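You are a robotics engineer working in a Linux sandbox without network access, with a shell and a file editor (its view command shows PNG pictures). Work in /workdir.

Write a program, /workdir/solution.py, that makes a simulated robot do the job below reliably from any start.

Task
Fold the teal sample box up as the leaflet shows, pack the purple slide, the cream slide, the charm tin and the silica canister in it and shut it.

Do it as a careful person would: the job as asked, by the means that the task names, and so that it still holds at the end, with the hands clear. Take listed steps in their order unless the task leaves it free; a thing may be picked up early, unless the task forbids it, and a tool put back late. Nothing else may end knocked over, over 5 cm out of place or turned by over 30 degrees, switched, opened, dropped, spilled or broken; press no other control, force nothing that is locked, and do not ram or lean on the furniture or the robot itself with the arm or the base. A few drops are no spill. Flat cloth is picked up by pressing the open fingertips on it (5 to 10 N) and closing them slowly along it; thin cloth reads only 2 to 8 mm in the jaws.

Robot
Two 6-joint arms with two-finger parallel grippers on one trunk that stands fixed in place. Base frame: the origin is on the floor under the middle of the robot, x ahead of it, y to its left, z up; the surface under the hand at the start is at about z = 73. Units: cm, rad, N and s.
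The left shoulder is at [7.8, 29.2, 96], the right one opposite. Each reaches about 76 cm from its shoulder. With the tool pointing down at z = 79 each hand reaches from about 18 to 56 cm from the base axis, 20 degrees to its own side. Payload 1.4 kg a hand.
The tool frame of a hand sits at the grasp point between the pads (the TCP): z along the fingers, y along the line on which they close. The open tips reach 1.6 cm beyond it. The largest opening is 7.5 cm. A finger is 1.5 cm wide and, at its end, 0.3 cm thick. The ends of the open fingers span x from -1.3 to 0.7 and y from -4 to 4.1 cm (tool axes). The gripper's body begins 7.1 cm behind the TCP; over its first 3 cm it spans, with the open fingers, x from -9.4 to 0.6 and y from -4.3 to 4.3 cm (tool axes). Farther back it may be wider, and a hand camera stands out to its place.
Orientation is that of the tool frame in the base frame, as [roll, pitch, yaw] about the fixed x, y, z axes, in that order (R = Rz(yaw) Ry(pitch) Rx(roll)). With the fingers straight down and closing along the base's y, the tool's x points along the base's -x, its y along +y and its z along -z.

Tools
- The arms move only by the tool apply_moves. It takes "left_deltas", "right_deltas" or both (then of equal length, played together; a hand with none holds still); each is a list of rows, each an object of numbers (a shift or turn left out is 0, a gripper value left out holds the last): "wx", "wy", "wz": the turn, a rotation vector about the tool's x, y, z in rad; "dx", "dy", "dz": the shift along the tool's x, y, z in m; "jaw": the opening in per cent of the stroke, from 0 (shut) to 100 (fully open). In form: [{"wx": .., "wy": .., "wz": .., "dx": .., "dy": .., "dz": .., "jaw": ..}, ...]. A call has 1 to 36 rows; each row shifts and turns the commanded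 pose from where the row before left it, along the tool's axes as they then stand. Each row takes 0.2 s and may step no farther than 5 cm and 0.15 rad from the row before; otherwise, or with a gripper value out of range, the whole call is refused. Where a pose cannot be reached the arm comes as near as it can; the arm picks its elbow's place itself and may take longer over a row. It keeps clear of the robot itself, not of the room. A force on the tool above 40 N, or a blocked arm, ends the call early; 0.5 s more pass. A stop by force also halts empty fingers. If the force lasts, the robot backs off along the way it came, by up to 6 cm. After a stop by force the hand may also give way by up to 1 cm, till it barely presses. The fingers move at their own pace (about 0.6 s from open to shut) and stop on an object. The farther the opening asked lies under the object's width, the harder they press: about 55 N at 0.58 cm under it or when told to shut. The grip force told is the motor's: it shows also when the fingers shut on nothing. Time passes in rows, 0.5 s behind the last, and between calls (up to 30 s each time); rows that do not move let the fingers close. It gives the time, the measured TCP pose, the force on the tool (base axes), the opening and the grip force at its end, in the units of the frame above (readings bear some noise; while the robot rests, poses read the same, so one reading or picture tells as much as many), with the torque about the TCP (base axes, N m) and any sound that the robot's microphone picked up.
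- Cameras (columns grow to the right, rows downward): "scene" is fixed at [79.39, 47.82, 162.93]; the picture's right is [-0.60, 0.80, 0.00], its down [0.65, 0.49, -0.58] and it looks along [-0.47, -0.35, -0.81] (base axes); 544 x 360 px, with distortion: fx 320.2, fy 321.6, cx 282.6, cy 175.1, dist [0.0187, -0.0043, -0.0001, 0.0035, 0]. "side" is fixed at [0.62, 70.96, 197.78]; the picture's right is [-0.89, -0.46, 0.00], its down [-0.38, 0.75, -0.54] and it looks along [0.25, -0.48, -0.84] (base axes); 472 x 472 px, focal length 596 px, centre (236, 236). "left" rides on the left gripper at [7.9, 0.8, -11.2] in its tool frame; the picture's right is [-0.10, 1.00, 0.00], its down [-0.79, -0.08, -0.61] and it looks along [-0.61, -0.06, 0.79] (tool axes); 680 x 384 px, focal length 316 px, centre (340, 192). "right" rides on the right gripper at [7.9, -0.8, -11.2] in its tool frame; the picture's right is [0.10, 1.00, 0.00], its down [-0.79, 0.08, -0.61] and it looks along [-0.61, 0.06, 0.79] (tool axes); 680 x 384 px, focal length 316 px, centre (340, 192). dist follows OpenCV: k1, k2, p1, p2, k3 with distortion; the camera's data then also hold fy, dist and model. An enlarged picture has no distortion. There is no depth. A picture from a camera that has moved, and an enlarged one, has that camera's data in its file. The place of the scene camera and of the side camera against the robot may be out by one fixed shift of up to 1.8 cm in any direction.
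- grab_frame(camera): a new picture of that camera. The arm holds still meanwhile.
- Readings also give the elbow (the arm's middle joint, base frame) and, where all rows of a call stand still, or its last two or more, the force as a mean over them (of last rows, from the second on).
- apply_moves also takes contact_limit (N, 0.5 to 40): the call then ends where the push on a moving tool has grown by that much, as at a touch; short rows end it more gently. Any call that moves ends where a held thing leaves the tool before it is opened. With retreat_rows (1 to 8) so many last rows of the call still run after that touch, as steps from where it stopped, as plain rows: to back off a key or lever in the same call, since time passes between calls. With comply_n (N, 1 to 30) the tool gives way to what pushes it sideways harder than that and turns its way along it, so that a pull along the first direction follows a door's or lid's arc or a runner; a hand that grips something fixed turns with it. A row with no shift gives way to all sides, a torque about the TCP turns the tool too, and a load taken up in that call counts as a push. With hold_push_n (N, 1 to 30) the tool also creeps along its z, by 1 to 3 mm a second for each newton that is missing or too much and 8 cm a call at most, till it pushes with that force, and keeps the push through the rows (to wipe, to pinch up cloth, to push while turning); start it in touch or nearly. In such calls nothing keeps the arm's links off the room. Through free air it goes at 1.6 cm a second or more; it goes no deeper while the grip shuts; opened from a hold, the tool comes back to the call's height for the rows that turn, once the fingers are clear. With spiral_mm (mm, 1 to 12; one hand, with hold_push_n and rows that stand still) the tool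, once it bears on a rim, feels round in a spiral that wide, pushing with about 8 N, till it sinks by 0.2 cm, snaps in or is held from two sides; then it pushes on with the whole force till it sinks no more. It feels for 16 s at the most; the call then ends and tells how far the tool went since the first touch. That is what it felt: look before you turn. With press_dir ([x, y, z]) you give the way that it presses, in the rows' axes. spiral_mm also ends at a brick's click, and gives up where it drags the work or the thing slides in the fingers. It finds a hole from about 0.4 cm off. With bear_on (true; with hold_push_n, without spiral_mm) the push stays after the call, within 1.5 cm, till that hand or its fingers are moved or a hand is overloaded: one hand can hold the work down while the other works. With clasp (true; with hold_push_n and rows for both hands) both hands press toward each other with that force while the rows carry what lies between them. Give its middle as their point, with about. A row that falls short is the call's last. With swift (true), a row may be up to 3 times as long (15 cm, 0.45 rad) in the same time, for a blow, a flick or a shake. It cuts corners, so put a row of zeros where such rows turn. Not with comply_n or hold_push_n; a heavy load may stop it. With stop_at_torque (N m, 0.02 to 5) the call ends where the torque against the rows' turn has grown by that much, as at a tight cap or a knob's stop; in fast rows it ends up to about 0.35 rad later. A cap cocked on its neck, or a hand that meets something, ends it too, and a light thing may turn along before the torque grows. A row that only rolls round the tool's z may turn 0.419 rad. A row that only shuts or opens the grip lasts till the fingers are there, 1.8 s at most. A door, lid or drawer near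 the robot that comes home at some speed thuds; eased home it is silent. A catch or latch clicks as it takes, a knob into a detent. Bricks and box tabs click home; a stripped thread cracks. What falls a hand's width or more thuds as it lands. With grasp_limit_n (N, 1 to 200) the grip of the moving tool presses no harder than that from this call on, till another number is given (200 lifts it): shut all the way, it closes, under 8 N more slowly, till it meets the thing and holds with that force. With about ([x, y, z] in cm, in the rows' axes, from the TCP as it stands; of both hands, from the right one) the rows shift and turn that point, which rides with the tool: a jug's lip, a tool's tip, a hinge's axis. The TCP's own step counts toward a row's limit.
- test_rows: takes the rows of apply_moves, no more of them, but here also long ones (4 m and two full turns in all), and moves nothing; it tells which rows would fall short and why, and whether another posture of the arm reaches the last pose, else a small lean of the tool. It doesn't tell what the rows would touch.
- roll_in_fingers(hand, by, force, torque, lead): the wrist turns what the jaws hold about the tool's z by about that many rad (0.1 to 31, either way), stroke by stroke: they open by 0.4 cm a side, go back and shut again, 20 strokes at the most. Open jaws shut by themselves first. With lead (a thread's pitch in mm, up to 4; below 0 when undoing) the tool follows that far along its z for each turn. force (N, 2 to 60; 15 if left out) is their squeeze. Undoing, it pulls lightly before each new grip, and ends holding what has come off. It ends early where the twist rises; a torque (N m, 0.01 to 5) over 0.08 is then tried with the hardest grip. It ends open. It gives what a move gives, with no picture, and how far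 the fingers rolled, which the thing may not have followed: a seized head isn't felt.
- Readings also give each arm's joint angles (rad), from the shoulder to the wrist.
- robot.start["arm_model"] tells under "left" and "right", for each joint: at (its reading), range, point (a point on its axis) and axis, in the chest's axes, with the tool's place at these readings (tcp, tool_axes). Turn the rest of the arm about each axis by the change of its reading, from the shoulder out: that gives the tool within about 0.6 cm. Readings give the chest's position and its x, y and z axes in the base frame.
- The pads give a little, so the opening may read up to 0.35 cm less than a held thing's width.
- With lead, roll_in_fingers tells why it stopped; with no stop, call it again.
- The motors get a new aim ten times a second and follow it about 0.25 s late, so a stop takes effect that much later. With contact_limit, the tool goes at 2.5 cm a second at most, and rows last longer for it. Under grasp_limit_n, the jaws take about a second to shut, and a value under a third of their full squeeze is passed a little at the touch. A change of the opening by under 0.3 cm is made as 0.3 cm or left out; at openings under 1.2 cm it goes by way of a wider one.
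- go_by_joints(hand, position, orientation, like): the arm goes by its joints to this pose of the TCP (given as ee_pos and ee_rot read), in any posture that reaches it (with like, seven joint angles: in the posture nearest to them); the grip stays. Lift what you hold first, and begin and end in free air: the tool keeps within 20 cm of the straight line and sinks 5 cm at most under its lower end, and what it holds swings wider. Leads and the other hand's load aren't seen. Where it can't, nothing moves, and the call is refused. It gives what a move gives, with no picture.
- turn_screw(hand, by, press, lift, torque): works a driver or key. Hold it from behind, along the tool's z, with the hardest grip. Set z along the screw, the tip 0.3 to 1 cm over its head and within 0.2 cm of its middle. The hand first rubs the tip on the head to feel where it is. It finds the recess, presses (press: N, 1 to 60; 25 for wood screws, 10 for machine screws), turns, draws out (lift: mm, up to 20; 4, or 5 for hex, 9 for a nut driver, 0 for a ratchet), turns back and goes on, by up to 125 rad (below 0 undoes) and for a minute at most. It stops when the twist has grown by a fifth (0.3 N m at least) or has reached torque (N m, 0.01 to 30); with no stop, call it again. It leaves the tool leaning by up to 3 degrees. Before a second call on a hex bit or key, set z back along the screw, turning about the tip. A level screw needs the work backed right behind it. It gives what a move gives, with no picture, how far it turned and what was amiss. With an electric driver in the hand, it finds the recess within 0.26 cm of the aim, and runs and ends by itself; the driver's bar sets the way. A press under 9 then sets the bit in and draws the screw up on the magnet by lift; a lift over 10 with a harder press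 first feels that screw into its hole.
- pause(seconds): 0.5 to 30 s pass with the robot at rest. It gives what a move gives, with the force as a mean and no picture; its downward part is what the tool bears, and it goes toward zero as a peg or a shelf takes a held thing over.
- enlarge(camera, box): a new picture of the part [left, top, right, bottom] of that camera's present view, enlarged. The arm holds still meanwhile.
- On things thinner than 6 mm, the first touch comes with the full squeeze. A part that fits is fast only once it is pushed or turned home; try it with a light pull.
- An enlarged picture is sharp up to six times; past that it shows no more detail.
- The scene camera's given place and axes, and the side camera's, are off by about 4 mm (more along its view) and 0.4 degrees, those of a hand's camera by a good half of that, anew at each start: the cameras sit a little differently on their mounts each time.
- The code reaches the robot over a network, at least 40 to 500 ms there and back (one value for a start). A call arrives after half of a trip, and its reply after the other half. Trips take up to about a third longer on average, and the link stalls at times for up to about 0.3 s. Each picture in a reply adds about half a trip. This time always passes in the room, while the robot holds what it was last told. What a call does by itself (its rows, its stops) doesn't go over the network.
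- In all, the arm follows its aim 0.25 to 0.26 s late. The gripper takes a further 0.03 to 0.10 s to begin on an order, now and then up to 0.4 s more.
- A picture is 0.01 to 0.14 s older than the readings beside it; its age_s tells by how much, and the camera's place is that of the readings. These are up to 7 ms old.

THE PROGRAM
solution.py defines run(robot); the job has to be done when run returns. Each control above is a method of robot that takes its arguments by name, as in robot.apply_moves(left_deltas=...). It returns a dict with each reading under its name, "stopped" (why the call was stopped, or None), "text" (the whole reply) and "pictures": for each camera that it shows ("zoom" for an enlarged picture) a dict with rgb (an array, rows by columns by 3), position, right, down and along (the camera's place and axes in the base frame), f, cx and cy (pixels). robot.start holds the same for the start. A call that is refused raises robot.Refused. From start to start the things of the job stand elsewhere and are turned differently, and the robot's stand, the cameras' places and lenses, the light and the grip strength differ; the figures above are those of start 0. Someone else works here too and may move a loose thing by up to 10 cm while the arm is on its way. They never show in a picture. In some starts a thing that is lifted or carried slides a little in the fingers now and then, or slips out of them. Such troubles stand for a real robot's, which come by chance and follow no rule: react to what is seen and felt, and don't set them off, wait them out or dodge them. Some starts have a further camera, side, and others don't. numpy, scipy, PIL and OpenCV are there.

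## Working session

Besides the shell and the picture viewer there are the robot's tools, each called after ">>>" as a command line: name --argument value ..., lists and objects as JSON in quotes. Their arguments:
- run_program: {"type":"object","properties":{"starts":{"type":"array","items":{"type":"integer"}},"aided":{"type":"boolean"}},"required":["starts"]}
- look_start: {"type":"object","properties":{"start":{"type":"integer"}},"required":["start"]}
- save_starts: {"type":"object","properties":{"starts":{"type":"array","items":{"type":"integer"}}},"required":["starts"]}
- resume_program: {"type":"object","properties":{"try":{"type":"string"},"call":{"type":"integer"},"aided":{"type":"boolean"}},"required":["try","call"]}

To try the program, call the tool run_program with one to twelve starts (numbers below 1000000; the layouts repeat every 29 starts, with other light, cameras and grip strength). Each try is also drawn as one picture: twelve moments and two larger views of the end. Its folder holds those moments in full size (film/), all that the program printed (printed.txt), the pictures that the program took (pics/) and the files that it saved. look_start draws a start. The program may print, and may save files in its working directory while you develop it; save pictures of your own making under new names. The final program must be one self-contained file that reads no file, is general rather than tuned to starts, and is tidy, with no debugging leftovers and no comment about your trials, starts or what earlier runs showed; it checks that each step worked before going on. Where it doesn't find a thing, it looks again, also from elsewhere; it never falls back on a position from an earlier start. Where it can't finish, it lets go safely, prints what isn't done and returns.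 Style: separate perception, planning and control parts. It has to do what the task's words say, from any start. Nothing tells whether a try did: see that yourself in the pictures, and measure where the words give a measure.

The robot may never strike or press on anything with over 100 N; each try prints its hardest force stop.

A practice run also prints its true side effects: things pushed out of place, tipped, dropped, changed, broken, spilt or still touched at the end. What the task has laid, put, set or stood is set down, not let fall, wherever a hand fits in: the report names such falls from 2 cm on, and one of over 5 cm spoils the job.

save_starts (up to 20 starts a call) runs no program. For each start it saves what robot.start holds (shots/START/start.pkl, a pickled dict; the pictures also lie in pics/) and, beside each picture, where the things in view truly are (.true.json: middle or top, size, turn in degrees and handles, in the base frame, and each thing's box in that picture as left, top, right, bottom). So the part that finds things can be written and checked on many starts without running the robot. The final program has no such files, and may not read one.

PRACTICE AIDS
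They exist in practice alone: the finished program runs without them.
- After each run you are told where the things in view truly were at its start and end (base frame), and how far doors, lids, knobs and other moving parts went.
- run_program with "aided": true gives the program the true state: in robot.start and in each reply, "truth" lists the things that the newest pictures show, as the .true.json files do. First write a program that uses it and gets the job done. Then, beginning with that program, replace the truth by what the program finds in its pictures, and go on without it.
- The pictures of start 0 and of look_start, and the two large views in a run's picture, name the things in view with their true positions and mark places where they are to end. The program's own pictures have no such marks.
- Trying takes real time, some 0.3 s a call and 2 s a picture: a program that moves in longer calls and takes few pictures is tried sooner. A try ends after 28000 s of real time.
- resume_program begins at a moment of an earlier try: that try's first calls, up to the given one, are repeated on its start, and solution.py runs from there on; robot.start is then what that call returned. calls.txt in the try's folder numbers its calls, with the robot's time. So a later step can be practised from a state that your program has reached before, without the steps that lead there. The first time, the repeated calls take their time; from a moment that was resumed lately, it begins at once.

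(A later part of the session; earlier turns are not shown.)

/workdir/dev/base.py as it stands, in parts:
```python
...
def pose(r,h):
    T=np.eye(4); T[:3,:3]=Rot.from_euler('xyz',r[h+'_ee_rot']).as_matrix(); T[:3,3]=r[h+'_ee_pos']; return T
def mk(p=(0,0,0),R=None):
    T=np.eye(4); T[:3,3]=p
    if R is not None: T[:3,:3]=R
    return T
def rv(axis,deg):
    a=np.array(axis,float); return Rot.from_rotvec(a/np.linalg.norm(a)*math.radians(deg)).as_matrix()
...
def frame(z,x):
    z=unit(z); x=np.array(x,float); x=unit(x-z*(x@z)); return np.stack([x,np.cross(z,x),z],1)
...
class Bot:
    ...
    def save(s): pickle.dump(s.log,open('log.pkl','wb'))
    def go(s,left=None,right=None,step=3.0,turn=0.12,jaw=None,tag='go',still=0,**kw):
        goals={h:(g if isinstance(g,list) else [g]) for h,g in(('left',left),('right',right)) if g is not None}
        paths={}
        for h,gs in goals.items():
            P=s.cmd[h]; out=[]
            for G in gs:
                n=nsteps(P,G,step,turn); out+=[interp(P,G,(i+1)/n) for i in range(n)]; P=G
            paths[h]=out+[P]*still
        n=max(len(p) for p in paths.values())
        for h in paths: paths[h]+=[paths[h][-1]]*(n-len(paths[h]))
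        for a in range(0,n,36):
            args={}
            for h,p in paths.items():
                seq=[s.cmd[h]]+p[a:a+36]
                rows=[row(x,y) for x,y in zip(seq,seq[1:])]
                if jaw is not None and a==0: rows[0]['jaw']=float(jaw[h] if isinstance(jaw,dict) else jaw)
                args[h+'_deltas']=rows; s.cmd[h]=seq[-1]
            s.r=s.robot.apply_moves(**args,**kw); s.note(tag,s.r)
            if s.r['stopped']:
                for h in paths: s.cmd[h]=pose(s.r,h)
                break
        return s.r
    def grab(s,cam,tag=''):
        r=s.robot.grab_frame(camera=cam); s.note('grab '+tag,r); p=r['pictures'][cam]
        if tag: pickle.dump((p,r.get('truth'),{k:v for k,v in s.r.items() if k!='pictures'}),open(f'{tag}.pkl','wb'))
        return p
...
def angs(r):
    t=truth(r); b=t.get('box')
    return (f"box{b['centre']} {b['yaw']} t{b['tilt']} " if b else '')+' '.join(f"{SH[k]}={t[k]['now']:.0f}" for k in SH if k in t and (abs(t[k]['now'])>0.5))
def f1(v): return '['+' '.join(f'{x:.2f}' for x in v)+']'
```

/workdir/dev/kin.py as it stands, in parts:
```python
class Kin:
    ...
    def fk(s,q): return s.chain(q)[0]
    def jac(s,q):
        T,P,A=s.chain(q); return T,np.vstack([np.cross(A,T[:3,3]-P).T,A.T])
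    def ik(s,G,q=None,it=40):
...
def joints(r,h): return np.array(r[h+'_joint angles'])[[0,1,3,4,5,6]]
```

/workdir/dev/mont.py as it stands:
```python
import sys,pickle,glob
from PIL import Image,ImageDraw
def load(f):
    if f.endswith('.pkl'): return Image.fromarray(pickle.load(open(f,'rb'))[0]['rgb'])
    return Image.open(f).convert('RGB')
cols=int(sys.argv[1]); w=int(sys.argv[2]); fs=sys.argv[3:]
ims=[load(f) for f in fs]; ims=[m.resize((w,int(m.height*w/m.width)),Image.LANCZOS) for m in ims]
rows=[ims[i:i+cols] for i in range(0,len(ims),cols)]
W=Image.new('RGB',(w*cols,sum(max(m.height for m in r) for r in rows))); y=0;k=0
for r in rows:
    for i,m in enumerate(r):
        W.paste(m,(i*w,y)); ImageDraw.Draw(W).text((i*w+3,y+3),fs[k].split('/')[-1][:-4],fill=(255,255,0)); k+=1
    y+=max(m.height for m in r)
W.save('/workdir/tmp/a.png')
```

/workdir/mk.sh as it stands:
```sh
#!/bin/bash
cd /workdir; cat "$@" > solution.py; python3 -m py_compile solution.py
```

```bash
cd /workdir; cat > dev/x2.py <<'E'
def run(robot):
    b=Bot(robot); B=mk([41.2,5.8,73.0],rv([0,0,1],-179)); Bi=np.linalg.inv(B)
    def tool(tip,R): 
        R=B[:3,:3]@R; return mk(B[:3,:3]@np.array(tip,float)+B[:3,3]-R[:,2]*1.6,R)
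    def say(tag,h):
        r=b.r; M=Bi@pose(r,h); C=Bi@b.cmd[h]
        print(tag,'c',f1(C[:3,3]+C[:3,2]*1.6),'at',f1(M[:3,3]+M[:3,2]*1.6),'F',f1(Bi[:3,:3]@r[h+'_ft_force']),r['stopped'] or '',angs(r)[3:])
    RL=frame([-0.15,0.15,-1],[0,-1,0]); RR=frame([0,-0.3,-1],[0,1,0])
    b.go(left=tool([17.8,0,4],RL),right=tool([-5,3,4],RR),jaw=0,still=3)
    b.go(right=tool([-5,3,-3.5],RR),left=tool([17.8,0,0.2],RL),step=1,still=2); say('R','right')
    b.grab('scene')
    for x in (16,15,14,13.5):
        b.go(left=tool([x,0,0.22],RL),still=2); say('L','left')
    say('R','right')
    b.grab('left','l2');b.grab('scene')
    for z in (0.6,1,1.4,1.8,2.2,2.6,3,3.5,4):
        b.go(left=tool([13.5-z*z/12,0,z],RL),still=2); say(f'a','left')
    b.grab('left','l3'); b.grab('scene','s3')
    b.go(left=tool([19,0,4],RL),still=2); say('off','left')
    b.grab('scene','s4'); print(angs(b.log[-1]['r']))
    b.save()
E
./mk.sh dev/base.py dev/kin.py dev/x2.py
```

```text
(no output)
```

>>> run_program --starts '[4]' --aided true

```text
start 4: the program ran to its end; ended at 23 s after 22 calls; force stops 0; side effects: sample box is still touched; picture: runs/009_start4/film.png
truly, at the start (base frame, cm): teal sample box middle [41.2, 5.8, 73.1], turned -179.0 degrees; purple slide middle [29.1, 44.7, 75.2], turned -108.0 degrees; teal sample box inside top [41.2, 5.6, 73.3], turned -179.0 degrees; cream slide middle [52.5, 45.4, 75.2], turned 34.0 degrees; charm tin middle [26.9, -25.5, 74.1], turned 13.0 degrees; silica canister middle [43.0, -36.8, 74.5], turned 57.0 degrees; teal sample box inner wall middle [41.0, 22.9, 73.1], turned to -0.0 degrees (shut 90.0, open 0.0); teal sample box right front ear middle [27.5, 15.8, 73.1], turned to -0.0 degrees (shut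 90.0, open 0.0); teal sample box wall top middle [41.0, 19.7, 73.1], turned to -0.0 degrees (shut 90.0, open 0.0); teal sample box front wall middle [41.1, 16.4, 73.1], turned to -0.0 degrees (shut 90.0, open 0.0); teal sample box right side middle [27.6, 5.6, 73.1], turned to 0.0 degrees (shut 90.0, open 0.0); teal sample box right back ear middle [27.8, -4.7, 73.1], turned to 0.0 degrees (shut 90.0, open 0.0); teal sample box right lid wing middle [29.1, -15.5, 73.1], turned to 0.0 degrees (shut 90.0, open 0.0); teal sample box left front ear middle [54.7, 16.2, 73.1], turned to -0.0 degrees (shut 90.0, open 0.0); teal sample box back wall middle [41.4, -4.8, 73.1], turned to -0.0 degrees (shut 90.0, open 0.0); teal sample box lid middle [41.5, -14.9, 73.1], turned to -0.0 degrees (shut 90.0, open 0.0)
truly, at the end (base frame, cm): teal sample box middle [41.3, 5.8, 73.1], turned -179.0 degrees; purple slide middle [29.1, 44.7, 75.2], turned -108.0 degrees; teal sample box inside top [41.3, 5.6, 73.3], turned -179.0 degrees; cream slide middle [52.5, 45.4, 75.2], turned 34.0 degrees; charm tin middle [26.9, -25.5, 74.1], turned 13.0 degrees; silica canister middle [43.0, -36.8, 74.5], turned 57.0 degrees; teal sample box right side middle [27.7, 5.6, 73.2], turned to 0.0 degrees (shut 90.0, open 0.0); teal sample box left side middle [54.9, 6.0, 73.1], turned to 0.0 degrees (shut 90.0, open 0.0); teal sample box back wall middle [41.4, -4.8, 73.1], turned to 0.0 degrees (shut 90.0, open 0.0); teal sample box right front ear middle [27.5, 15.9, 73.2], turned to 0.0 degrees (shut 90.0, open 0.0); teal sample box left back ear middle [55.0, -4.3, 73.1], turned to 0.0 degrees (shut 90.0, open 0.0); teal sample box front wall middle [41.1, 16.4, 73.2], turned to -0.0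 degrees (shut 90.0, open 0.0); teal sample box right back ear middle [27.8, -4.7, 73.2], turned to 0.0 degrees (shut 90.0, open 0.0); teal sample box left front ear middle [54.7, 16.3, 73.2], turned to -0.0 degrees (shut 90.0, open 0.0); teal sample box wall top middle [41.1, 19.7, 73.2], turned to -0.0 degrees (shut 90.0, open 0.0); teal sample box lid middle [41.6, -14.9, 73.2], turned to -0.0 degrees (shut 90.0, open 0.0)
truly, parts that move: teal sample box inner wall turns from 90 (shut) to 0 (open) degrees: -0 at the start, -0 to -0 on the way, -0 at the end; teal sample box right front ear turns from 90 (shut) to 0 (open) degrees: -0 at the start, -0 to -0 on the way, 0 at the end; teal sample box wall top turns from 90 (shut) to 0 (open) degrees: -0 at the start, -0 to -0 on the way, -0 at the end; teal sample box front wall turns from 90 (shut) to 0 (open) degrees: -0 at the start, -0 to -0 on the way, -0 at the end; teal sample box right side turns from 90 (shut) to 0 (open) degrees: 0 at the start, 0 to 0 on the way, 0 at the end; teal sample box right back ear turns from 90 (shut) to 0 (open) degrees: 0 at the start, 0 to 0 on the way, 0 at the end; teal sample box right lid wing turns from 90 (shut) to 0 (open) degrees: 0 at the start, 0 to 0 on the way, 0 at the end; teal sample box left front ear turns from 90 (shut) to 0 (open) degrees: -0 at the start, -0 to -0 on the way, -0 at the end
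R c [-5.00 3.00 -3.50] at [-5.12 2.87 0.33] F [3.25 2.84 11.90]  [41.2, 5.8, 73.1] -179.0 t0 
L c [16.00 0.00 0.22] at [15.89 -0.85 0.82] F [1.69 -0.73 0.30]  [41.2, 5.8, 73.1] -179.0 t0 
L c [15.00 -0.00 0.22] at [14.94 -0.92 0.85] F [1.28 -1.32 1.30]  [41.3, 5.8, 73.1] -179.0 t0 
L c [14.00 0.00 0.22] at [13.88 -0.96 0.83] F [0.70 -0.11 1.20]  [41.3, 5.8, 73.1] -179.0 t0 
L c [13.50 0.00 0.22] at [13.29 -0.95 0.90] F [0.98 -1.12 0.70]  [41.3, 5.8, 73.1] -179.0 t0 
R c [-5.00 3.00 -3.50] at [-5.14 2.86 0.33] F [3.54 2.24 13.20]  [41.3, 5.8, 73.1] -179.0 t0 
a c [13.47 -0.00 0.60] at [13.32 -1.04 1.00] F [0.31 0.29 -1.10]  [41.3, 5.8, 73.1] -179.0 t0 
a c [13.42 0.00 1.00] at [13.33 -1.15 1.25] F [0.80 -0.21 -0.80]  [41.3, 5.8, 73.1] -179.0 t0 
a c [13.34 -0.00 1.40] at [13.19 -1.16 1.72] F [0.80 -0.21 -1.50]  [41.3, 5.8, 73.1] -179.0 t0 
a c [13.23 -0.00 1.80] at [13.16 -1.13 2.08] F [0.61 0.79 -0.50]  [41.3, 5.8, 73.1] -179.0 t0 
a c [13.10 -0.00 2.20] at [12.95 -1.15 2.54] F [1.20 -0.02 -0.40]  [41.3, 5.8, 73.1] -179.0 t0 
a c [12.94 0.00 2.60] at [12.84 -1.16 2.89] F [-0.10 0.00 -0.60]  [41.3, 5.8, 73.1] -179.0 t0 
a c [12.75 -0.00 3.00] at [12.70 -1.19 3.30] F [0.31 0.79 -0.70]  [41.3, 5.8, 73.1] -179.0 t0 
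a c [12.48 0.00 3.50] at [12.37 -1.14 3.76] F [-0.11 -0.40 -0.50]  [41.3, 5.8, 73.1] -179.0 t0 
a c [12.17 0.00 4.00] at [11.99 -1.18 4.29] F [-0.40 0.11 -0.40]  [41.3, 5.8, 73.1] -179.0 t0 
off c [19.00 0.00 4.00] at [18.76 -0.85 4.48] F [-0.67 1.71 0.00]  [41.3, 5.8, 73.1] -179.0 t0 
box[41.3, 5.8, 73.1] -179.0 t0
```

```bash
cd /workdir; python3 -c "
import pickle
log=pickle.load(open('runs/009_start4/log.pkl','rb'))
for l in log[:5]:
    if 'left_ee_pos' in l['r']: print(l['r']['text'][:900].replace('\n',' | ')); print()
"; cd runs/009_start4/film; ls;  python3 ../../../dev/mont.py 2 680 ../s3.pkl 08*.png
```

```text
time_s: 3.4 | left_ee_pos: [23.62, 6.3, 79.23] | left_ee_rot: [3.002, 0.148, 1.634] | left_ft_force: [-1.6, 1.8, 0.4] | left_wrist_torque: [-0.08, 0.0, 0.01] | left_gripper_width: 0.0 | left_grasp_force: 40.8 | left_joint angles: [1.031, 0.326, 0.0, 2.255, 0.363, 1.628, -0.471] | left_elbow: [11.4, 20.99, 121.01] | left hand out of reach, approached as far as the arm can: row 14 (row 14: the arm would meet the robot's body; short by 1.0 cm and 0.07 rad) | right_ee_pos: [46.18, 2.57, 78.7] | right_ee_rot: [-3.135, 0.288, -1.553] | right_ft_force: [-3.5, -2.0, 0.9] | right_wrist_torque: [-0.03, 0.02, -0.05] | right_gripper_width: 0.0 | right_grasp_force: 35.7 | right_joint angles: [0.674, 1.08, 0.0, 0.941, 0.935, 1.347, -0.892] | right_elbow: [25.8, -14.21, 108.41] | left joints allow a turn about the tool's z of: [0.349, -2.618] | right joints allow a turn about the tool's z of: [2.967, -1.047] | chest position: [0.01, -0.02, 9

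time_s: 5.9 | left_ee_pos: [23.52, 6.26, 75.51] | left_ee_rot: [3.002, 0.148, 1.632] | left_ft_force: [0.1, 1.3, 0.7] | left_mean force: [-0.22, 0.43, 0.55] | left_wrist_torque: [-0.04, 0.01, 0.03] | left_gripper_width: 0.0 | left_grasp_force: 40.1 | left_joint angles: [1.035, 0.445, 0.0, 2.29, 0.211, 1.628, -0.469] | left_elbow: [12.8, 18.5, 119.8] | right_ee_pos: [46.36, 2.56, 74.86] | right_ee_rot: [-3.133, 0.289, -1.557] | right_ft_force: [-3.2, -2.9, 11.9] | right_mean force: [-4.12, -2.53, 12.98] | right_wrist_torque: [-0.16, -0.01, 0.01] | right_gripper_width: 0.0 | right_grasp_force: 36.2 | right_joint angles: [0.672, 1.141, 0.0, 0.977, 0.834, 1.349, -0.89] | right_elbow: [26.31, -13.81, 107.0] | left joints allow a turn about the tool's z of: [0.175, -0.349] | right joints allow a turn about the tool's z of: [2.967, -1.047] | chest position: [-0.01, -0.02, 96.01] | chest axes: [[1.0, 0.0, 0.0003], [0.0, 1.0, 0.0001], [-0.

time_s: 7.2 | left_ee_pos: [25.06, 6.59, 75.39] | left_ee_rot: [3.004, 0.145, 1.63] | left_ft_force: [-1.7, 0.7, 0.3] | left_mean force: [-1.69, 1.56, 0.84] | left_wrist_torque: [-0.01, 0.03, 0.02] | left_gripper_width: 0.0 | left_grasp_force: 40.3 | left_joint angles: [0.986, 0.464, 0.0, 2.262, 0.22, 1.618, -0.52] | left_elbow: [13.6, 18.47, 119.6] | right_ee_pos: [46.38, 2.57, 74.86] | right_ee_rot: [-3.131, 0.289, -1.557] | right_ft_force: [-2.5, -2.2, 12.2] | right_mean force: [-3.05, -2.59, 12.57] | right_wrist_torque: [-0.11, 0.01, 0.0] | right_gripper_width: 0.0 | right_grasp_force: 36.5 | right_joint angles: [0.672, 1.141, 0.0, 0.977, 0.834, 1.349, -0.89] | right_elbow: [26.31, -13.81, 107.0] | left joints allow a turn about the tool's z of: [0.524, -0.698] | chest position: [-0.01, -0.02, 96.01] | chest axes: [[1.0, 0.0, 0.0003], [0.0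, 1.0, 0.0001], [-0.0003, -0.0001, 1.0]]

time_s: 8.4 | left_ee_pos: [26.01, 6.68, 75.42] | left_ee_rot: [3.004, 0.147, 1.63] | left_ft_force: [-1.3, 1.3, 1.3] | left_mean force: [-1.71, 1.17, 0.69] | left_wrist_torque: [-0.01, 0.01, 0.03] | left_gripper_width: 0.0 | left_grasp_force: 40.6 | left_joint angles: [0.958, 0.475, 0.0, 2.243, 0.227, 1.611, -0.548] | left_elbow: [14.11, 18.48, 119.49] | right_ee_pos: [46.38, 2.57, 74.86] | right_ee_rot: [-3.131, 0.289, -1.557] | right_ft_force: [-2.8, -2.1, 12.1] | right_mean force: [-3.27, -2.29, 12.64] | right_wrist_torque: [-0.12, 0.02, 0.03] | right_gripper_width: 0.0 | right_grasp_force: 35.6 | right_joint angles: [0.672, 1.141, 0.0, 0.977, 0.834, 1.349, -0.89] | right_elbow: [26.31, -13.81, 107.0] | left joints allow a turn about the tool's z of: [0.698, -0.698] | chest position: [-0.01, -0.02, 96.01] | chest axes: [[1.0, 0.0, 0.0003], [0.0, 1.0, 0.0001], [-0.0003, -0.0001, 1.0]]

00_0s.png
01_6s.png
02_6s.png
03_6s.png
04_11s.png
05_11s.png
06_17s.png
07_17s.png
08_22s.png
09_23s.png
10_23s.png
11_23s.png
```

View /workdir/tmp/a.png

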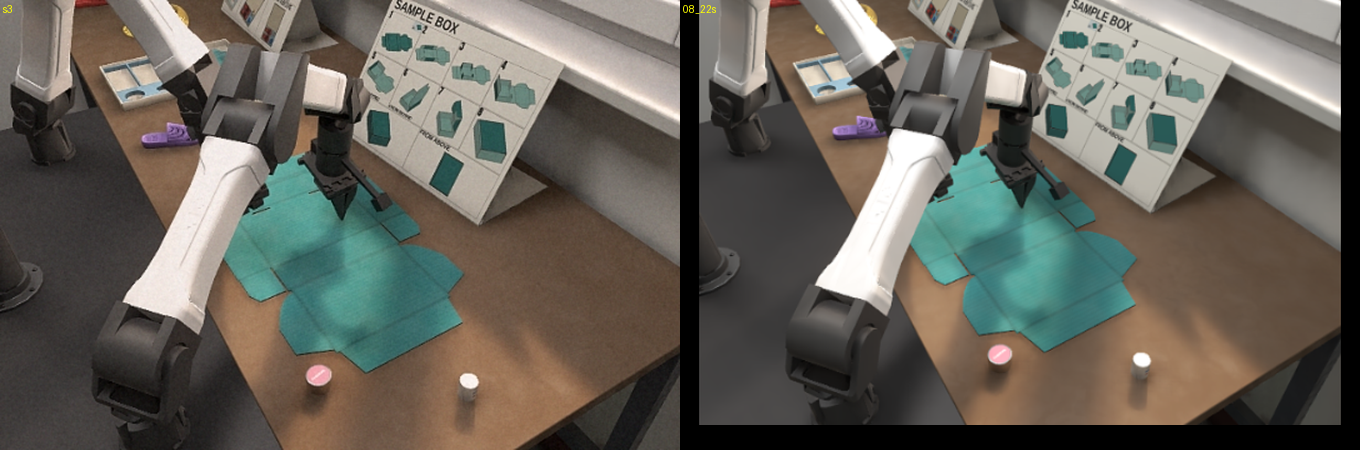

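```bash
cd /workdir; sed -i 's/RL=frame(\[-0.15,0.15,-1\]/RL=frame([0,0.05,-1]/' dev/x2.py
python3 - <<'E'
s=open('/workdir/dev/base.py').read()
s=s.replace("""            if s.r['stopped']:
""","""            if 'out of reach' in s.r['text']: print('!!',tag,[l for l in s.r['text'].split('\\n') if 'out of reach' in l][0][:200])
            if s.r['stopped'] or 'out of reach' in s.r['text']:
""")
open('/workdir/dev/base.py','w').write(s)
E
./mk.sh dev/base.py dev/kin.py dev/x2.py
```

```text
(no output)
```

>>> run_program --starts '[4]' --aided true

```text
start 4: the program ran to its end; ended at 24 s after 22 calls; force stops 0; side effects: sample box is still touched; picture: runs/010_start4/film.png
truly, at the start (base frame, cm): teal sample box middle [41.2, 5.8, 73.1], turned -179.0 degrees; purple slide middle [29.1, 44.7, 75.2], turned -108.0 degrees; teal sample box inside top [41.2, 5.6, 73.3], turned -179.0 degrees; cream slide middle [52.5, 45.4, 75.2], turned 34.0 degrees; charm tin middle [26.9, -25.5, 74.1], turned 13.0 degrees; silica canister middle [43.0, -36.8, 74.5], turned 57.0 degrees; teal sample box inner wall middle [41.0, 22.9, 73.1], turned to -0.0 degrees (shut 90.0, open 0.0); teal sample box right front ear middle [27.5, 15.8, 73.1], turned to -0.0 degrees (shut 90.0, open 0.0); teal sample box wall top middle [41.0, 19.7, 73.1], turned to -0.0 degrees (shut 90.0, open 0.0); teal sample box front wall middle [41.1, 16.4, 73.1], turned to -0.0 degrees (shut 90.0, open 0.0); teal sample box right side middle [27.6, 5.6, 73.1], turned to 0.0 degrees (shut 90.0, open 0.0); teal sample box right back ear middle [27.8, -4.7, 73.1], turned to 0.0 degrees (shut 90.0, open 0.0); teal sample box right lid wing middle [29.1, -15.5,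 73.1], turned to 0.0 degrees (shut 90.0, open 0.0); teal sample box left front ear middle [54.7, 16.2, 73.1], turned to -0.0 degrees (shut 90.0, open 0.0); teal sample box back wall middle [41.4, -4.8, 73.1], turned to -0.0 degrees (shut 90.0, open 0.0); teal sample box lid middle [41.5, -14.9, 73.1], turned to -0.0 degrees (shut 90.0, open 0.0)
truly, at the end (base frame, cm): teal sample box middle [42.4, 6.4, 73.1], turned 180.0 degrees; purple slide middle [29.1, 44.7, 75.2], turned -108.0 degrees; teal sample box inside top [42.4, 6.3, 73.3], turned 180.0 degrees; cream slide middle [52.5, 45.4, 75.2], turned 34.0 degrees; charm tin middle [26.9, -25.5, 74.1], turned 13.0 degrees; silica canister middle [43.0, -36.8, 74.5], turned 57.0 degrees; teal sample box right side middle [28.8, 6.4, 73.2], turned to 0.8 degrees (shut 90.0, open 0.0); teal sample box left side middle [56.0, 6.4, 73.2], turned to 0.0 degrees (shut 90.0, open 0.0); teal sample box back wall middle [42.4, -4.2, 73.1], turned to 0.0 degrees (shut 90.0, open 0.0); teal sample box left back ear middle [56.0, -3.8, 73.2], turned to 0.0 degrees (shut 90.0, open 0.0); teal sample box right front ear middle [28.8, 16.7, 73.2], turned to 0.0 degrees (shut 90.0, open 0.0); teal sample box right back ear middle [28.8, -3.8, 73.2], turned to 0.0 degrees (shut 90.0, open 0.0); teal sample box front wall middle [42.4, 17.1, 73.2], turned to 0.0 degrees (shut 90.0, open 0.0); teal sample box left front ear middle [56.0, 16.7, 73.2], turned to -0.0 degrees (shut 90.0, open 0.0); teal sample box wall top middle [42.4, 20.3, 73.2], turned to 0.0 degrees (shut 90.0, open 0.0); teal sample box lid middle [42.4, -14.3, 73.2], turned to -0.0 degrees (shut 90.0, open 0.0)
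truly, parts that move: teal sample box inner wall turns from 90 (shut) to 0 (open) degrees: -0 at the start, -0 to -0 on the way, -0 at the end; teal sample box right front ear turns from 90 (shut) to 0 (open) degrees: -0 at the start, -0 to -0 on the way, 0 at the end; teal sample box wall top turns from 90 (shut) to 0 (open) degrees: -0 at the start, -0 to -0 on the way, 0 at the end; teal sample box front wall turns from 90 (shut) to 0 (open) degrees: -0 at the start, -0 to -0 on the way, 0 at the end; teal sample box right side turns from 90 (shut) to 0 (open) degrees: 0 at the start, 0 to 2.1 on the way, 0.8 at the end; teal sample box right back ear turns from 90 (shut) to 0 (open) degrees: 0 at the start, 0 to 0 on the way, 0 at the end; teal sample box right lid wing turns from 90 (shut) to 0 (open) degrees: 0 at the start, 0 to 0 on the way, 0 at the end; teal sample box left front ear turns from 90 (shut) to 0 (open) degrees: -0 at the start, -0 to -0 on the way, -0 at the end
R c [-5.00 3.00 -3.50] at [-5.15 2.84 0.32] F [3.44 2.04 12.50]  [41.2, 5.8, 73.1] -179.0 t0 
L c [16.00 0.00 0.22] at [16.60 -0.27 0.14] F [2.18 -0.94 -0.80]  [41.3, 5.8, 73.1] -179.0 t0 
L c [15.00 -0.00 0.22] at [16.24 -0.60 0.12] F [3.28 -1.26 0.70]  [41.6, 6.0, 73.1] -180.0 t0 
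L c [14.00 0.00 0.22] at [15.84 -0.86 0.11] F [3.18 -1.26 0.40]  [41.9, 6.2, 73.1] -180.0 t0 
L c [13.50 0.00 0.22] at [15.44 -1.10 0.13] F [3.97 -1.97 0.10]  [42.3, 6.4, 73.1] -180.0 t0 
R c [-5.00 3.00 -3.50] at [-6.09 2.36 0.33] F [2.43 1.46 9.90]  [42.3, 6.4, 73.1] -180.0 t0 
a c [13.47 -0.00 0.60] at [15.37 -1.14 0.18] F [2.78 -1.45 0.30]  [42.3, 6.4, 73.1] -180.0 t0 RS=1
a c [13.42 0.00 1.00] at [15.34 -1.13 0.37] F [3.19 -0.66 -1.50]  [42.3, 6.4, 73.1] -180.0 t0 RS=2
a c [13.34 -0.00 1.40] at [14.30 -0.72 0.89] F [0.70 0.19 -0.90]  [42.4, 6.4, 73.1] 180.0 t0 RS=1
a c [13.23 0.00 1.80] at [13.72 -0.27 1.52] F [-0.09 0.80 -1.10]  [42.4, 6.4, 73.1] 180.0 t0 RS=1
a c [13.10 0.00 2.20] at [13.44 -0.09 1.89] F [1.29 -0.52 -0.40]  [42.4, 6.4, 73.1] 180.0 t0 RS=1
a c [12.94 0.00 2.60] at [13.38 -0.05 2.21] F [-0.31 -0.49 -0.40]  [42.4, 6.4, 73.1] 180.0 t0 RS=1
a c [12.75 0.00 3.00] at [13.14 0.01 2.65] F [0.29 -0.41 -0.60]  [42.4, 6.4, 73.1] 180.0 t0 RS=1
a c [12.48 0.00 3.50] at [12.94 -0.09 3.08] F [-0.19 0.30 -0.40]  [42.4, 6.4, 73.1] 180.0 t0 RS=1
a c [12.17 0.00 4.00] at [12.62 -0.06 3.50] F [0.59 -0.61 -0.60]  [42.4, 6.4, 73.1] 180.0 t0 RS=1
off c [19.00 0.00 4.00] at [19.20 -0.26 3.72] F [-1.19 0.62 1.10]  [42.4, 6.4, 73.1] 180.0 t0 RS=1
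box[42.4, 6.4, 73.1] 180.0 t0 RS=1
```

```bash
cd /workdir; cat > tmp/k.py <<'E'
exec(open('dev/base.py').read()); exec(open('dev/kin.py').read())
st=pickle.load(open('shots/4/start.pkl','rb'))
K={h:Kin(st,h) for h in('left','right')}
np.set_printoptions(precision=3,suppress=True,linewidth=200)
D=[];Tq=[]
for run in('007','008','010'):
  log=pickle.load(open(f'runs/{run}_start4/log.pkl','rb'))
  for l in log:
    r=l['r']
    if 'left_ee_pos' in r and 'left_mean force' in r:
        for h in K:
            q=joints(r,h); qc,e=K[h].ik(l['cmd'][h],q)
            T,J=K[h].jac(q); J[:3]/=100
            F=np.r_[r.get(h+'_mean force',r[h+'_ft_force']),r[h+'_wrist_torque']]
            D.append(qc-q); Tq.append(-J.T@F)
D=np.array(D);Tq=np.array(Tq)
for j in range(6):
    A=np.c_[D[:,j],np.ones(len(D))]; c=np.linalg.lstsq(A,Tq[:,j],rcond=None)[0]
    print(j,c,np.std(A@c-Tq[:,j]),np.std(Tq[:,j]),D[:,j].min(),D[:,j].max())
E
python3 tmp/k.py
```

```text
0 [58.257  0.068] 0.11466772712122043 0.21932453640290994 -0.014861418187788189 0.0017023439597387835
1 [70.02  -0.021] 0.3756719810135212 1.8406881302413127 -0.017616357961762752 0.07149492432889781
2 [79.735 -0.128] 0.5094657458196713 0.8996450111604718 -0.01569939646297125 0.015757481926804706
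3 [11.465 -0.106] 0.29852446826407386 0.3759528244000546 -0.07893941136122651 0.009752286202814209
4 [9.699 0.101] 0.07123220294356344 0.1352600389454927 -0.01564333012853858 0.033067835402223356
5 [10.415 -0.022] 0.05143641840134515 0.0662359990418187 -0.02159847201598797 0.0036126422742311926
```

```bash
cd /workdir; cat >> dev/kin.py <<'E'
KP=np.array([80,80,80,10,10,10.])
def loaded(kin,T,F,q=None,at=(0,0,1.6)):
    """command that leaves the tool at T while it pushes with F at the tool point `at`"""
    q,e=kin.ik(T,q)
    if e>0.1: print('!! ik',e.round(2),f1(T[:3,3]))
    if F is None or not np.any(F): return T
    _,J=kin.jac(q); r=T[:3,:3]@np.array(at)
    tau=J.T@np.r_[F,np.cross(r,F)]/100
    return kin.fk(q+tau/KP)@np.linalg.inv(kin.fk(q))@T
E
cat > dev/x2.py <<'E'
def run(robot):
    b=Bot(robot); B=mk([41.2,5.8,73.0],rv([0,0,1],-179)); Bi=np.linalg.inv(B)
    K={h:Kin(robot.start,h) for h in('left','right')}
    def tool(h,tip,R,F=(0,0,0)): 
        R=B[:3,:3]@R; T=mk(B[:3,:3]@np.array(tip,float)+B[:3,3]-R[:,2]*1.6,R)
        return loaded(K[h],T,B[:3,:3]@np.array(F,float),joints(b.r,h))
    def say(tag,h):
        r=b.r; M=Bi@pose(r,h); C=Bi@b.cmd[h]
        print(tag,'at',f1(M[:3,3]+M[:3,2]*1.6),f1(M[:3,2]),'F',f1(Bi[:3,:3]@r.get(h+'_mean force',r[h+'_ft_force'])),r['stopped'] or '',angs(r)[3:])
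    RL=frame([0,0.05,-1],[0,-1,0]); RR=frame([0,-0.3,-1],[0,1,0])
    L=lambda p,F=(0,0,0):tool('left',p,RL,F); Rr=lambda p,F=(0,0,0):tool('right',p,RR,F)
    b.go(left=L([17.5,0,4]),right=Rr([-5,1,4]),jaw=0,still=3)
    b.go(right=[Rr([-5,1,0.6]),Rr([-5,1,0.6],[0,0,-5]),Rr([-5,1,0.6],[3,0,-18])],left=L([17.5,0,0.1]),step=1,still=2); say('R','right')
    b.grab('scene')
    for f in (3,6,9):
        b.go(left=L([16.7,0,0.1],[-f,0,0]),still=2); say('L','left')
    say('R','right')
    def arc(a,N,up=2):
        c,s=math.cos(math.radians(a)),math.sin(math.radians(a))
        return L([10.8+5.9*c,0,0.1+5.9*s],[-N*c-up*s,0,-N*s+up*c])
    b.go(left=[arc(a,9) for a in(0,5,10)],still=0); say('a10','left')
    b.go(left=[arc(a,9) for a in(15,20)],still=0); say('a20','left')
    b.go(left=[arc(a,9) for a in(25,30)],still=0); say('a30','left')
    b.grab('left','l3'); b.grab('scene','s3')
    b.go(left=L([19,0,4]),still=2); say('off','left')
    b.grab('scene','s4'); print(angs(b.log[-1]['r']))
    b.save()
E
./mk.sh dev/base.py dev/kin.py dev/x2.py
```

```text
(no output)
```

>>> run_program --starts '[4]' --aided true

```text
start 4: the program ran to its end; ended at 17 s after 13 calls; force stops 0; side effects: sample box is still touched; sample box right side is still touched; picture: runs/011_start4/film.png
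truly, at the start (base frame, cm): teal sample box middle [41.2, 5.8, 73.1], turned -179.0 degrees; purple slide middle [29.1, 44.7, 75.2], turned -108.0 degrees; teal sample box inside top [41.2, 5.6, 73.3], turned -179.0 degrees; cream slide middle [52.5, 45.4, 75.2], turned 34.0 degrees; charm tin middle [26.9, -25.5, 74.1], turned 13.0 degrees; silica canister middle [43.0, -36.8, 74.5], turned 57.0 degrees; teal sample box inner wall middle [41.0, 22.9, 73.1], turned to -0.0 degrees (shut 90.0, open 0.0); teal sample box right front ear middle [27.5, 15.8, 73.1], turned to -0.0 degrees (shut 90.0, open 0.0); teal sample box wall top middle [41.0, 19.7, 73.1], turned to -0.0 degrees (shut 90.0, open 0.0); teal sample box front wall middle [41.1, 16.4, 73.1], turned to -0.0 degrees (shut 90.0, open 0.0); teal sample box right side middle [27.6, 5.6, 73.1], turned to 0.0 degrees (shut 90.0, open 0.0); teal sample box right back ear middle [27.8, -4.7, 73.1], turned to 0.0 degrees (shut 90.0, open 0.0); teal sample box right lid wing middle [29.1, -15.5, 73.1], turned to 0.0 degrees (shut 90.0, open 0.0); teal sample box left front ear middle [54.7, 16.2, 73.1], turned to -0.0 degrees (shut 90.0, open 0.0); teal sample box back wall middle [41.4, -4.8, 73.1], turned to -0.0 degrees (shut 90.0, open 0.0); teal sample box lid middle [41.5, -14.9, 73.1], turned to -0.0 degrees (shut 90.0, open 0.0)
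truly, at the end (base frame, cm): teal sample box middle [41.2, 5.8, 73.1], turned -179.0 degrees; purple slide middle [29.1, 44.7, 75.2], turned -108.0 degrees; teal sample box inside top [41.2, 5.6, 73.3], turned -179.0 degrees; cream slide middle [52.5, 45.4, 75.2], turned 34.0 degrees; charm tin middle [26.9, -25.5, 74.1], turned 13.0 degrees; silica canister middle [43.0, -36.8, 74.5], turned 57.0 degrees; teal sample box right side middle [27.7, 5.6, 73.5], turned to 7.8 degrees (shut 90.0, open 0.0); teal sample box left side middle [54.9, 6.0, 73.1], turned to 0.0 degrees (shut 90.0, open 0.0); teal sample box right front ear middle [27.5, 15.8, 73.5], turned to -0.0 degrees (shut 90.0, open 0.0); teal sample box back wall middle [41.4, -4.8, 73.1], turned to 0.0 degrees (shut 90.0, open 0.0); teal sample box left back ear middle [55.0, -4.3, 73.1], turned to 0.0 degrees (shut 90.0, open 0.0); teal sample box right back ear middle [27.8, -4.7, 73.5], turned to 0.0 degrees (shut 90.0, open 0.0); teal sample box front wall middle [41.1, 16.4, 73.2], turned to -0.0 degrees (shut 90.0, open 0.0); teal sample box left front ear middle [54.7, 16.2, 73.2], turned to -0.0 degrees (shut 90.0, open 0.0); teal sample box wall top middle [41.0, 19.7, 73.2], turned to -0.0 degrees (shut 90.0, open 0.0); teal sample box inner wall middle [41.0, 22.9, 73.2], turned to -0.0 degrees (shut 90.0, open 0.0)
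truly, parts that move: teal sample box inner wall turns from 90 (shut) to 0 (open) degrees: -0 at the start, -0 to -0 on the way, -0 at the end; teal sample box right front ear turns from 90 (shut) to 0 (open) degrees: -0 at the start, -0 to -0 on the way, -0 at the end; teal sample box wall top turns from 90 (shut) to 0 (open) degrees: -0 at the start, -0 to -0 on the way, -0 at the end; teal sample box front wall turns from 90 (shut) to 0 (open) degrees: -0 at the start, -0 to -0 on the way, -0 at the end; teal sample box right side turns from 90 (shut) to 0 (open) degrees: 0 at the start, 0 to 7.8 on the way, 7.8 at the end; teal sample box right back ear turns from 90 (shut) to 0 (open) degrees: 0 at the start, 0 to 0 on the way, 0 at the end; teal sample box right lid wing turns from 90 (shut) to 0 (open) degrees: 0 at the start, 0 to 0 on the way, 0 at the end; teal sample box left front ear turns from 90 (shut) to 0 (open) degrees: -0 at the start, -0 to -0 on the way, -0 at the end
!! go left hand out of reach, approached as far as the arm can: row 7 (row 7: the arm would meet the other arm; short by 1.2 cm and 0.07 rad)
R at [-4.48 0.98 0.14] [0.02 -0.27 -0.96] F [-3.57 -2.10 17.24]  [41.2, 5.8, 73.1] -179.0 t0 
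L at [16.75 -0.35 0.15] [-0.02 0.04 -1.00] F [4.62 -2.58 2.72]  [41.2, 5.8, 73.1] -179.0 t0 
L at [16.47 -0.43 0.22] [-0.03 0.04 -1.00] F [7.48 -2.38 2.24]  [41.2, 5.8, 73.1] -179.0 t0 
L at [16.34 -0.44 0.23] [-0.03 0.04 -1.00] F [8.84 -2.86 1.51]  [41.2, 5.8, 73.1] -179.0 t0 
R at [-4.49 0.98 0.13] [0.02 -0.27 -0.96] F [-2.96 -1.90 16.90]  [41.2, 5.8, 73.1] -179.0 t0 
a10 at [16.28 -0.47 0.61] [-0.03 0.03 -1.00] F [7.89 -0.74 -1.30]  [41.2, 5.8, 73.1] -179.0 t0 RS=3
!! go left hand out of reach, approached as far as the arm can: row 1 (row 1: the arm would meet the other arm; short by 0.4 cm and 0.0 rad)
a20 at [16.28 -0.47 0.60] [-0.03 0.03 -1.00] F [6.61 0.78 -1.40]  [41.2, 5.8, 73.1] -179.0 t0 RS=3
!! go left hand out of reach, approached as far as the arm can: row 1 (row 1: the arm would meet the other arm; short by 2.2 cm and 0.07 rad)
a30 at [16.28 -0.47 0.60] [-0.03 0.03 -1.00] F [8.70 -0.35 -1.50]  [41.2, 5.8, 73.1] -179.0 t0 RS=3
!! go left hand out of reach, approached as far as the arm can: row 1 (row 1: the arm would meet the other arm; short by 1.7 cm and 0.017 rad)
off at [16.25 -0.42 1.08] [-0.03 0.04 -1.00] F [7.38 -1.33 -0.80]  [41.2, 5.8, 73.1] -179.0 t0 RS=8
box[41.2, 5.8, 73.1] -179.0 t0 RS=8
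```

```bash
cd /workdir; cat > dev/x2.py <<'E'
def run(robot):
    b=Bot(robot); B=mk([41.2,5.8,73.0],rv([0,0,1],-179)); Bi=np.linalg.inv(B)
    K={h:Kin(robot.start,h) for h in('left','right')}
    def tool(h,tip,R,F=(0,0,0)): 
        R=B[:3,:3]@R; T=mk(B[:3,:3]@np.array(tip,float)+B[:3,3]-R[:,2]*1.6,R)
        return loaded(K[h],T,B[:3,:3]@np.array(F,float),joints(b.r,h))
    def say(tag,h):
        r=b.r; M=Bi@pose(r,h); C=Bi@b.cmd[h]
        print(tag,f1(M[:3,3]+M[:3,2]*1.6),'F',np.round(Bi[:3,:3]@r.get(h+'_mean force',r[h+'_ft_force']),1),r['stopped'] or '',angs(r)[3:].replace(', 73.1',''))
    RL=frame([0,0.15,-1],[0,-1,0]); RR=frame([0,-0.5,-1],[0,1,0])
    L=lambda p,F=(0,0,0):tool('left',p,RL,F); Rr=lambda p,F=(0,0,0):tool('right',p,RR,F)
    b.go(left=L([17.5,-4,4]),right=Rr([-6,10,4]),jaw=0,still=3)
    b.go(right=[Rr([-6,10,0.6]),Rr([-6,10,0.6],[0,0,-5]),Rr([-6,10,0.6],[3,0,-20])],left=L([17.5,-4,0.1]),step=1,still=2); say('R','right')
    b.grab('scene')
    b.go(left=L([16.7,-4,0.1],[-7,0,0]),still=2); say('L','left')
    def arc(a,N,up=2):
        c,s=math.cos(math.radians(a)),math.sin(math.radians(a))
        return L([10.8+5.9*c,-4,0.1+5.9*s],[-N*c-up*s,0,-N*s+up*c])
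    b.go(left=[arc(a,7) for a in(0,5,10,15,20,25,30,35,40)],still=0); say('a40','left')
    b.go(left=L([19,-4,4]),still=2); say('off','left')
    b.grab('scene','s3')
    def P(a,r=4.2):
        c,s=math.cos(math.radians(a)),math.sin(math.radians(a))
        return L([10.65+r*c+0.4*s,-4,0.12+r*s-0.4*c],[-1.5*s,0,1.5*c])
    b.go(left=L([17,-4,1.5]))
    last=30
    for a in(60,75,90,105,120,135,150):
        b.go(left=[P(x) for x in range(last,a+1,15)],still=2); say(f'p{a}','left')
        if a==90: b.grab('scene','s4')
        last=a-45 if a>60 else 30
        b.go(left=[P(x) for x in range(a,last-1,-15)],still=2); say(f'  rel','left')
    b.r=robot.pause(seconds=10); say('wait','left')
    b.grab('scene','s5')
    b.save()
E
./mk.sh dev/base.py dev/kin.py dev/x2.py
```

```text
(no output)
```

>>> run_program --starts '[4]' --aided true

```text
start 4: the program ran to its end; ended at 51 s after 25 calls; force stops 0; side effects: sample box back is still touched; picture: runs/012_start4/film.png
truly, at the start (base frame, cm): teal sample box middle [41.2, 5.8, 73.1], turned -179.0 degrees; purple slide middle [29.1, 44.7, 75.2], turned -108.0 degrees; teal sample box inside top [41.2, 5.6, 73.3], turned -179.0 degrees; cream slide middle [52.5, 45.4, 75.2], turned 34.0 degrees; charm tin middle [26.9, -25.5, 74.1], turned 13.0 degrees; silica canister middle [43.0, -36.8, 74.5], turned 57.0 degrees; teal sample box inner wall middle [41.0, 22.9, 73.1], turned to -0.0 degrees (shut 90.0, open 0.0); teal sample box right front ear middle [27.5, 15.8, 73.1], turned to -0.0 degrees (shut 90.0, open 0.0); teal sample box wall top middle [41.0, 19.7, 73.1], turned to -0.0 degrees (shut 90.0, open 0.0); teal sample box front wall middle [41.1, 16.4, 73.1],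 turned to -0.0 degrees (shut 90.0, open 0.0); teal sample box right side middle [27.6, 5.6, 73.1], turned to 0.0 degrees (shut 90.0, open 0.0); teal sample box right back ear middle [27.8, -4.7, 73.1], turned to 0.0 degrees (shut 90.0, open 0.0); teal sample box right lid wing middle [29.1, -15.5, 73.1], turned to 0.0 degrees (shut 90.0, open 0.0); teal sample box left front ear middle [54.7, 16.2, 73.1], turned to -0.0 degrees (shut 90.0, open 0.0); teal sample box back wall middle [41.4, -4.8, 73.1], turned to -0.0 degrees (shut 90.0, open 0.0); teal sample box lid middle [41.5, -14.9, 73.1], turned to -0.0 degrees (shut 90.0, open 0.0)
truly, at the end (base frame, cm): teal sample box middle [41.7, 6.1, 73.1], turned 178.0 degrees; purple slide middle [29.1, 44.7, 75.2], turned -108.0 degrees; teal sample box inside top [41.7, 5.9, 73.3], turned 178.0 degrees; cream slide middle [52.5, 45.4, 75.2], turned 34.0 degrees; charm tin middle [26.9, -25.5, 74.1], turned 13.0 degrees; silica canister middle [43.0, -36.8, 74.5], turned 57.0 degrees; teal sample box back wall middle [41.5, -4.6, 73.1], turned to 0.0 degrees (shut 90.0, open 0.0); teal sample box left back ear middle [55.1, -4.6, 73.2], turned to 0.1 degrees (shut 90.0, open 0.0); teal sample box right side middle [28.1, 6.4, 73.2], turned to 0.0 degrees (shut 90.0, open 0.0); teal sample box right front ear middle [28.4, 16.7, 73.2], turned to 0.0 degrees (shut 90.0, open 0.0); teal sample box lid middle [41.2, -14.7, 73.2], turned to 0.0 degrees (shut 90.0, open 0.0); teal sample box left lid wing middle [53.6, -15.3, 73.2], turned to 0.1 degrees (shut 90.0, open 0.0); teal sample box front wall middle [42.0, 16.7, 73.2], turned to -0.0 degrees (shut 90.0, open 0.0); teal sample box left side middle [55.4,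 5.7, 73.2], turned to 0.1 degrees (shut 90.0, open 0.0); teal sample box wall top middle [42.1, 20.0, 73.2], turned to -0.0 degrees (shut 90.0, open 0.0); teal sample box right back ear middle [27.9, -3.8, 73.2], turned to 0.2 degrees (shut 90.0, open 0.0)
truly, parts that move: teal sample box inner wall turns from 90 (shut) to 0 (open) degrees: -0 at the start, -0 to -0 on the way, -0 at the end; teal sample box right front ear turns from 90 (shut) to 0 (open) degrees: -0 at the start, -0 to -0 on the way, 0 at the end; teal sample box wall top turns from 90 (shut) to 0 (open) degrees: -0 at the start, -0 to -0 on the way, -0 at the end; teal sample box front wall turns from 90 (shut) to 0 (open) degrees: -0 at the start, -0 to -0 on the way, -0 at the end; teal sample box right side turns from 90 (shut) to 0 (open) degrees: 0 at the start, 0 to 0 on the way, 0 at the end; teal sample box right back ear turns from 90 (shut) to 0 (open) degrees: 0 at the start, 0 to 0.2 on the way, 0.2 at the end; teal sample box right lid wing turns from 90 (shut) to 0 (open) degrees: 0 at the start, 0 to 0 on the way, 0 at the end; teal sample box left front ear turns from 90 (shut) to 0 (open) degrees: -0 at the start, -0 to -0 on the way, -0 at the end
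R [-5.28 10.29 0.08] F [-2.3 -0.7 18.6]  [41.2, 5.8] -179.0 t0 
L [16.00 -4.25 0.35] F [ 8.2 -3.   3.5]  [41.4, 5.8] -180.0 t0 
a40 [11.34 -2.76 4.40] F [ 2.  -0.8 -1.9]  [41.7, 6.1] 178.0 t0 
off [19.04 -4.00 3.94] F [-1.1  1.1 -0.9]  [41.7, 6.1] 178.0 t0 
p60 [12.32 -3.86 3.65] F [ 0.5  0.3 -1.8]  [41.7, 6.1] 178.0 t0 
  rel [13.65 -3.73 2.48] F [-0.3 -0.2  1.4]  [41.7, 6.1] 178.0 t0 
p75 [11.11 -3.60 4.22] F [ 1.7 -0.9 -0. ]  [41.7, 6.1] 178.0 t0 
  rel [13.68 -3.75 2.27] F [ 0.4 -1.1  1.5]  [41.7, 6.1] 178.0 t0 
p90 [9.99 -3.52 4.70] F [ 1.8 -1.4  0.8]  [41.7, 6.1] 178.0 t0 
  rel [13.09 -3.83 3.02] F [-1.6  0.4 -0.9]  [41.7, 6.1] 178.0 t0 
p105 [8.95 -3.70 4.55] F [ 2.1 -1.5  0.5]  [41.7, 6.1] 178.0 t0 
  rel [12.16 -3.71 3.74] F [-2.3  1.3 -0.9]  [41.7, 6.1] 178.0 t0 
p120 [8.01 -3.78 4.12] F [ 2.2 -1.   0.7]  [41.7, 6.1] 178.0 t0 
  rel [11.20 -3.80 4.24] F [-2.5  1.5 -0.7]  [41.7, 6.1] 178.0 t0 
p135 [7.32 -3.84 3.38] F [ 1.1 -0.1  0.2]  [41.7, 6.1] 178.0 t0 
  rel [10.06 -3.78 4.41] F [-2.9  1.5 -0.8]  [41.7, 6.1] 178.0 t0 
p150 [6.89 -4.04 2.55] F [ 2.1 -0.8  0.3]  [41.7, 6.1] 178.0 t0 
  rel [9.09 -3.90 4.20] F [-2.8  1.7 -1. ]  [41.7, 6.1] 178.0 t0 
wait [9.09 -3.90 4.20] F [-1.   0.6 -0.5]  [41.7, 6.1] 178.0 t0
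```

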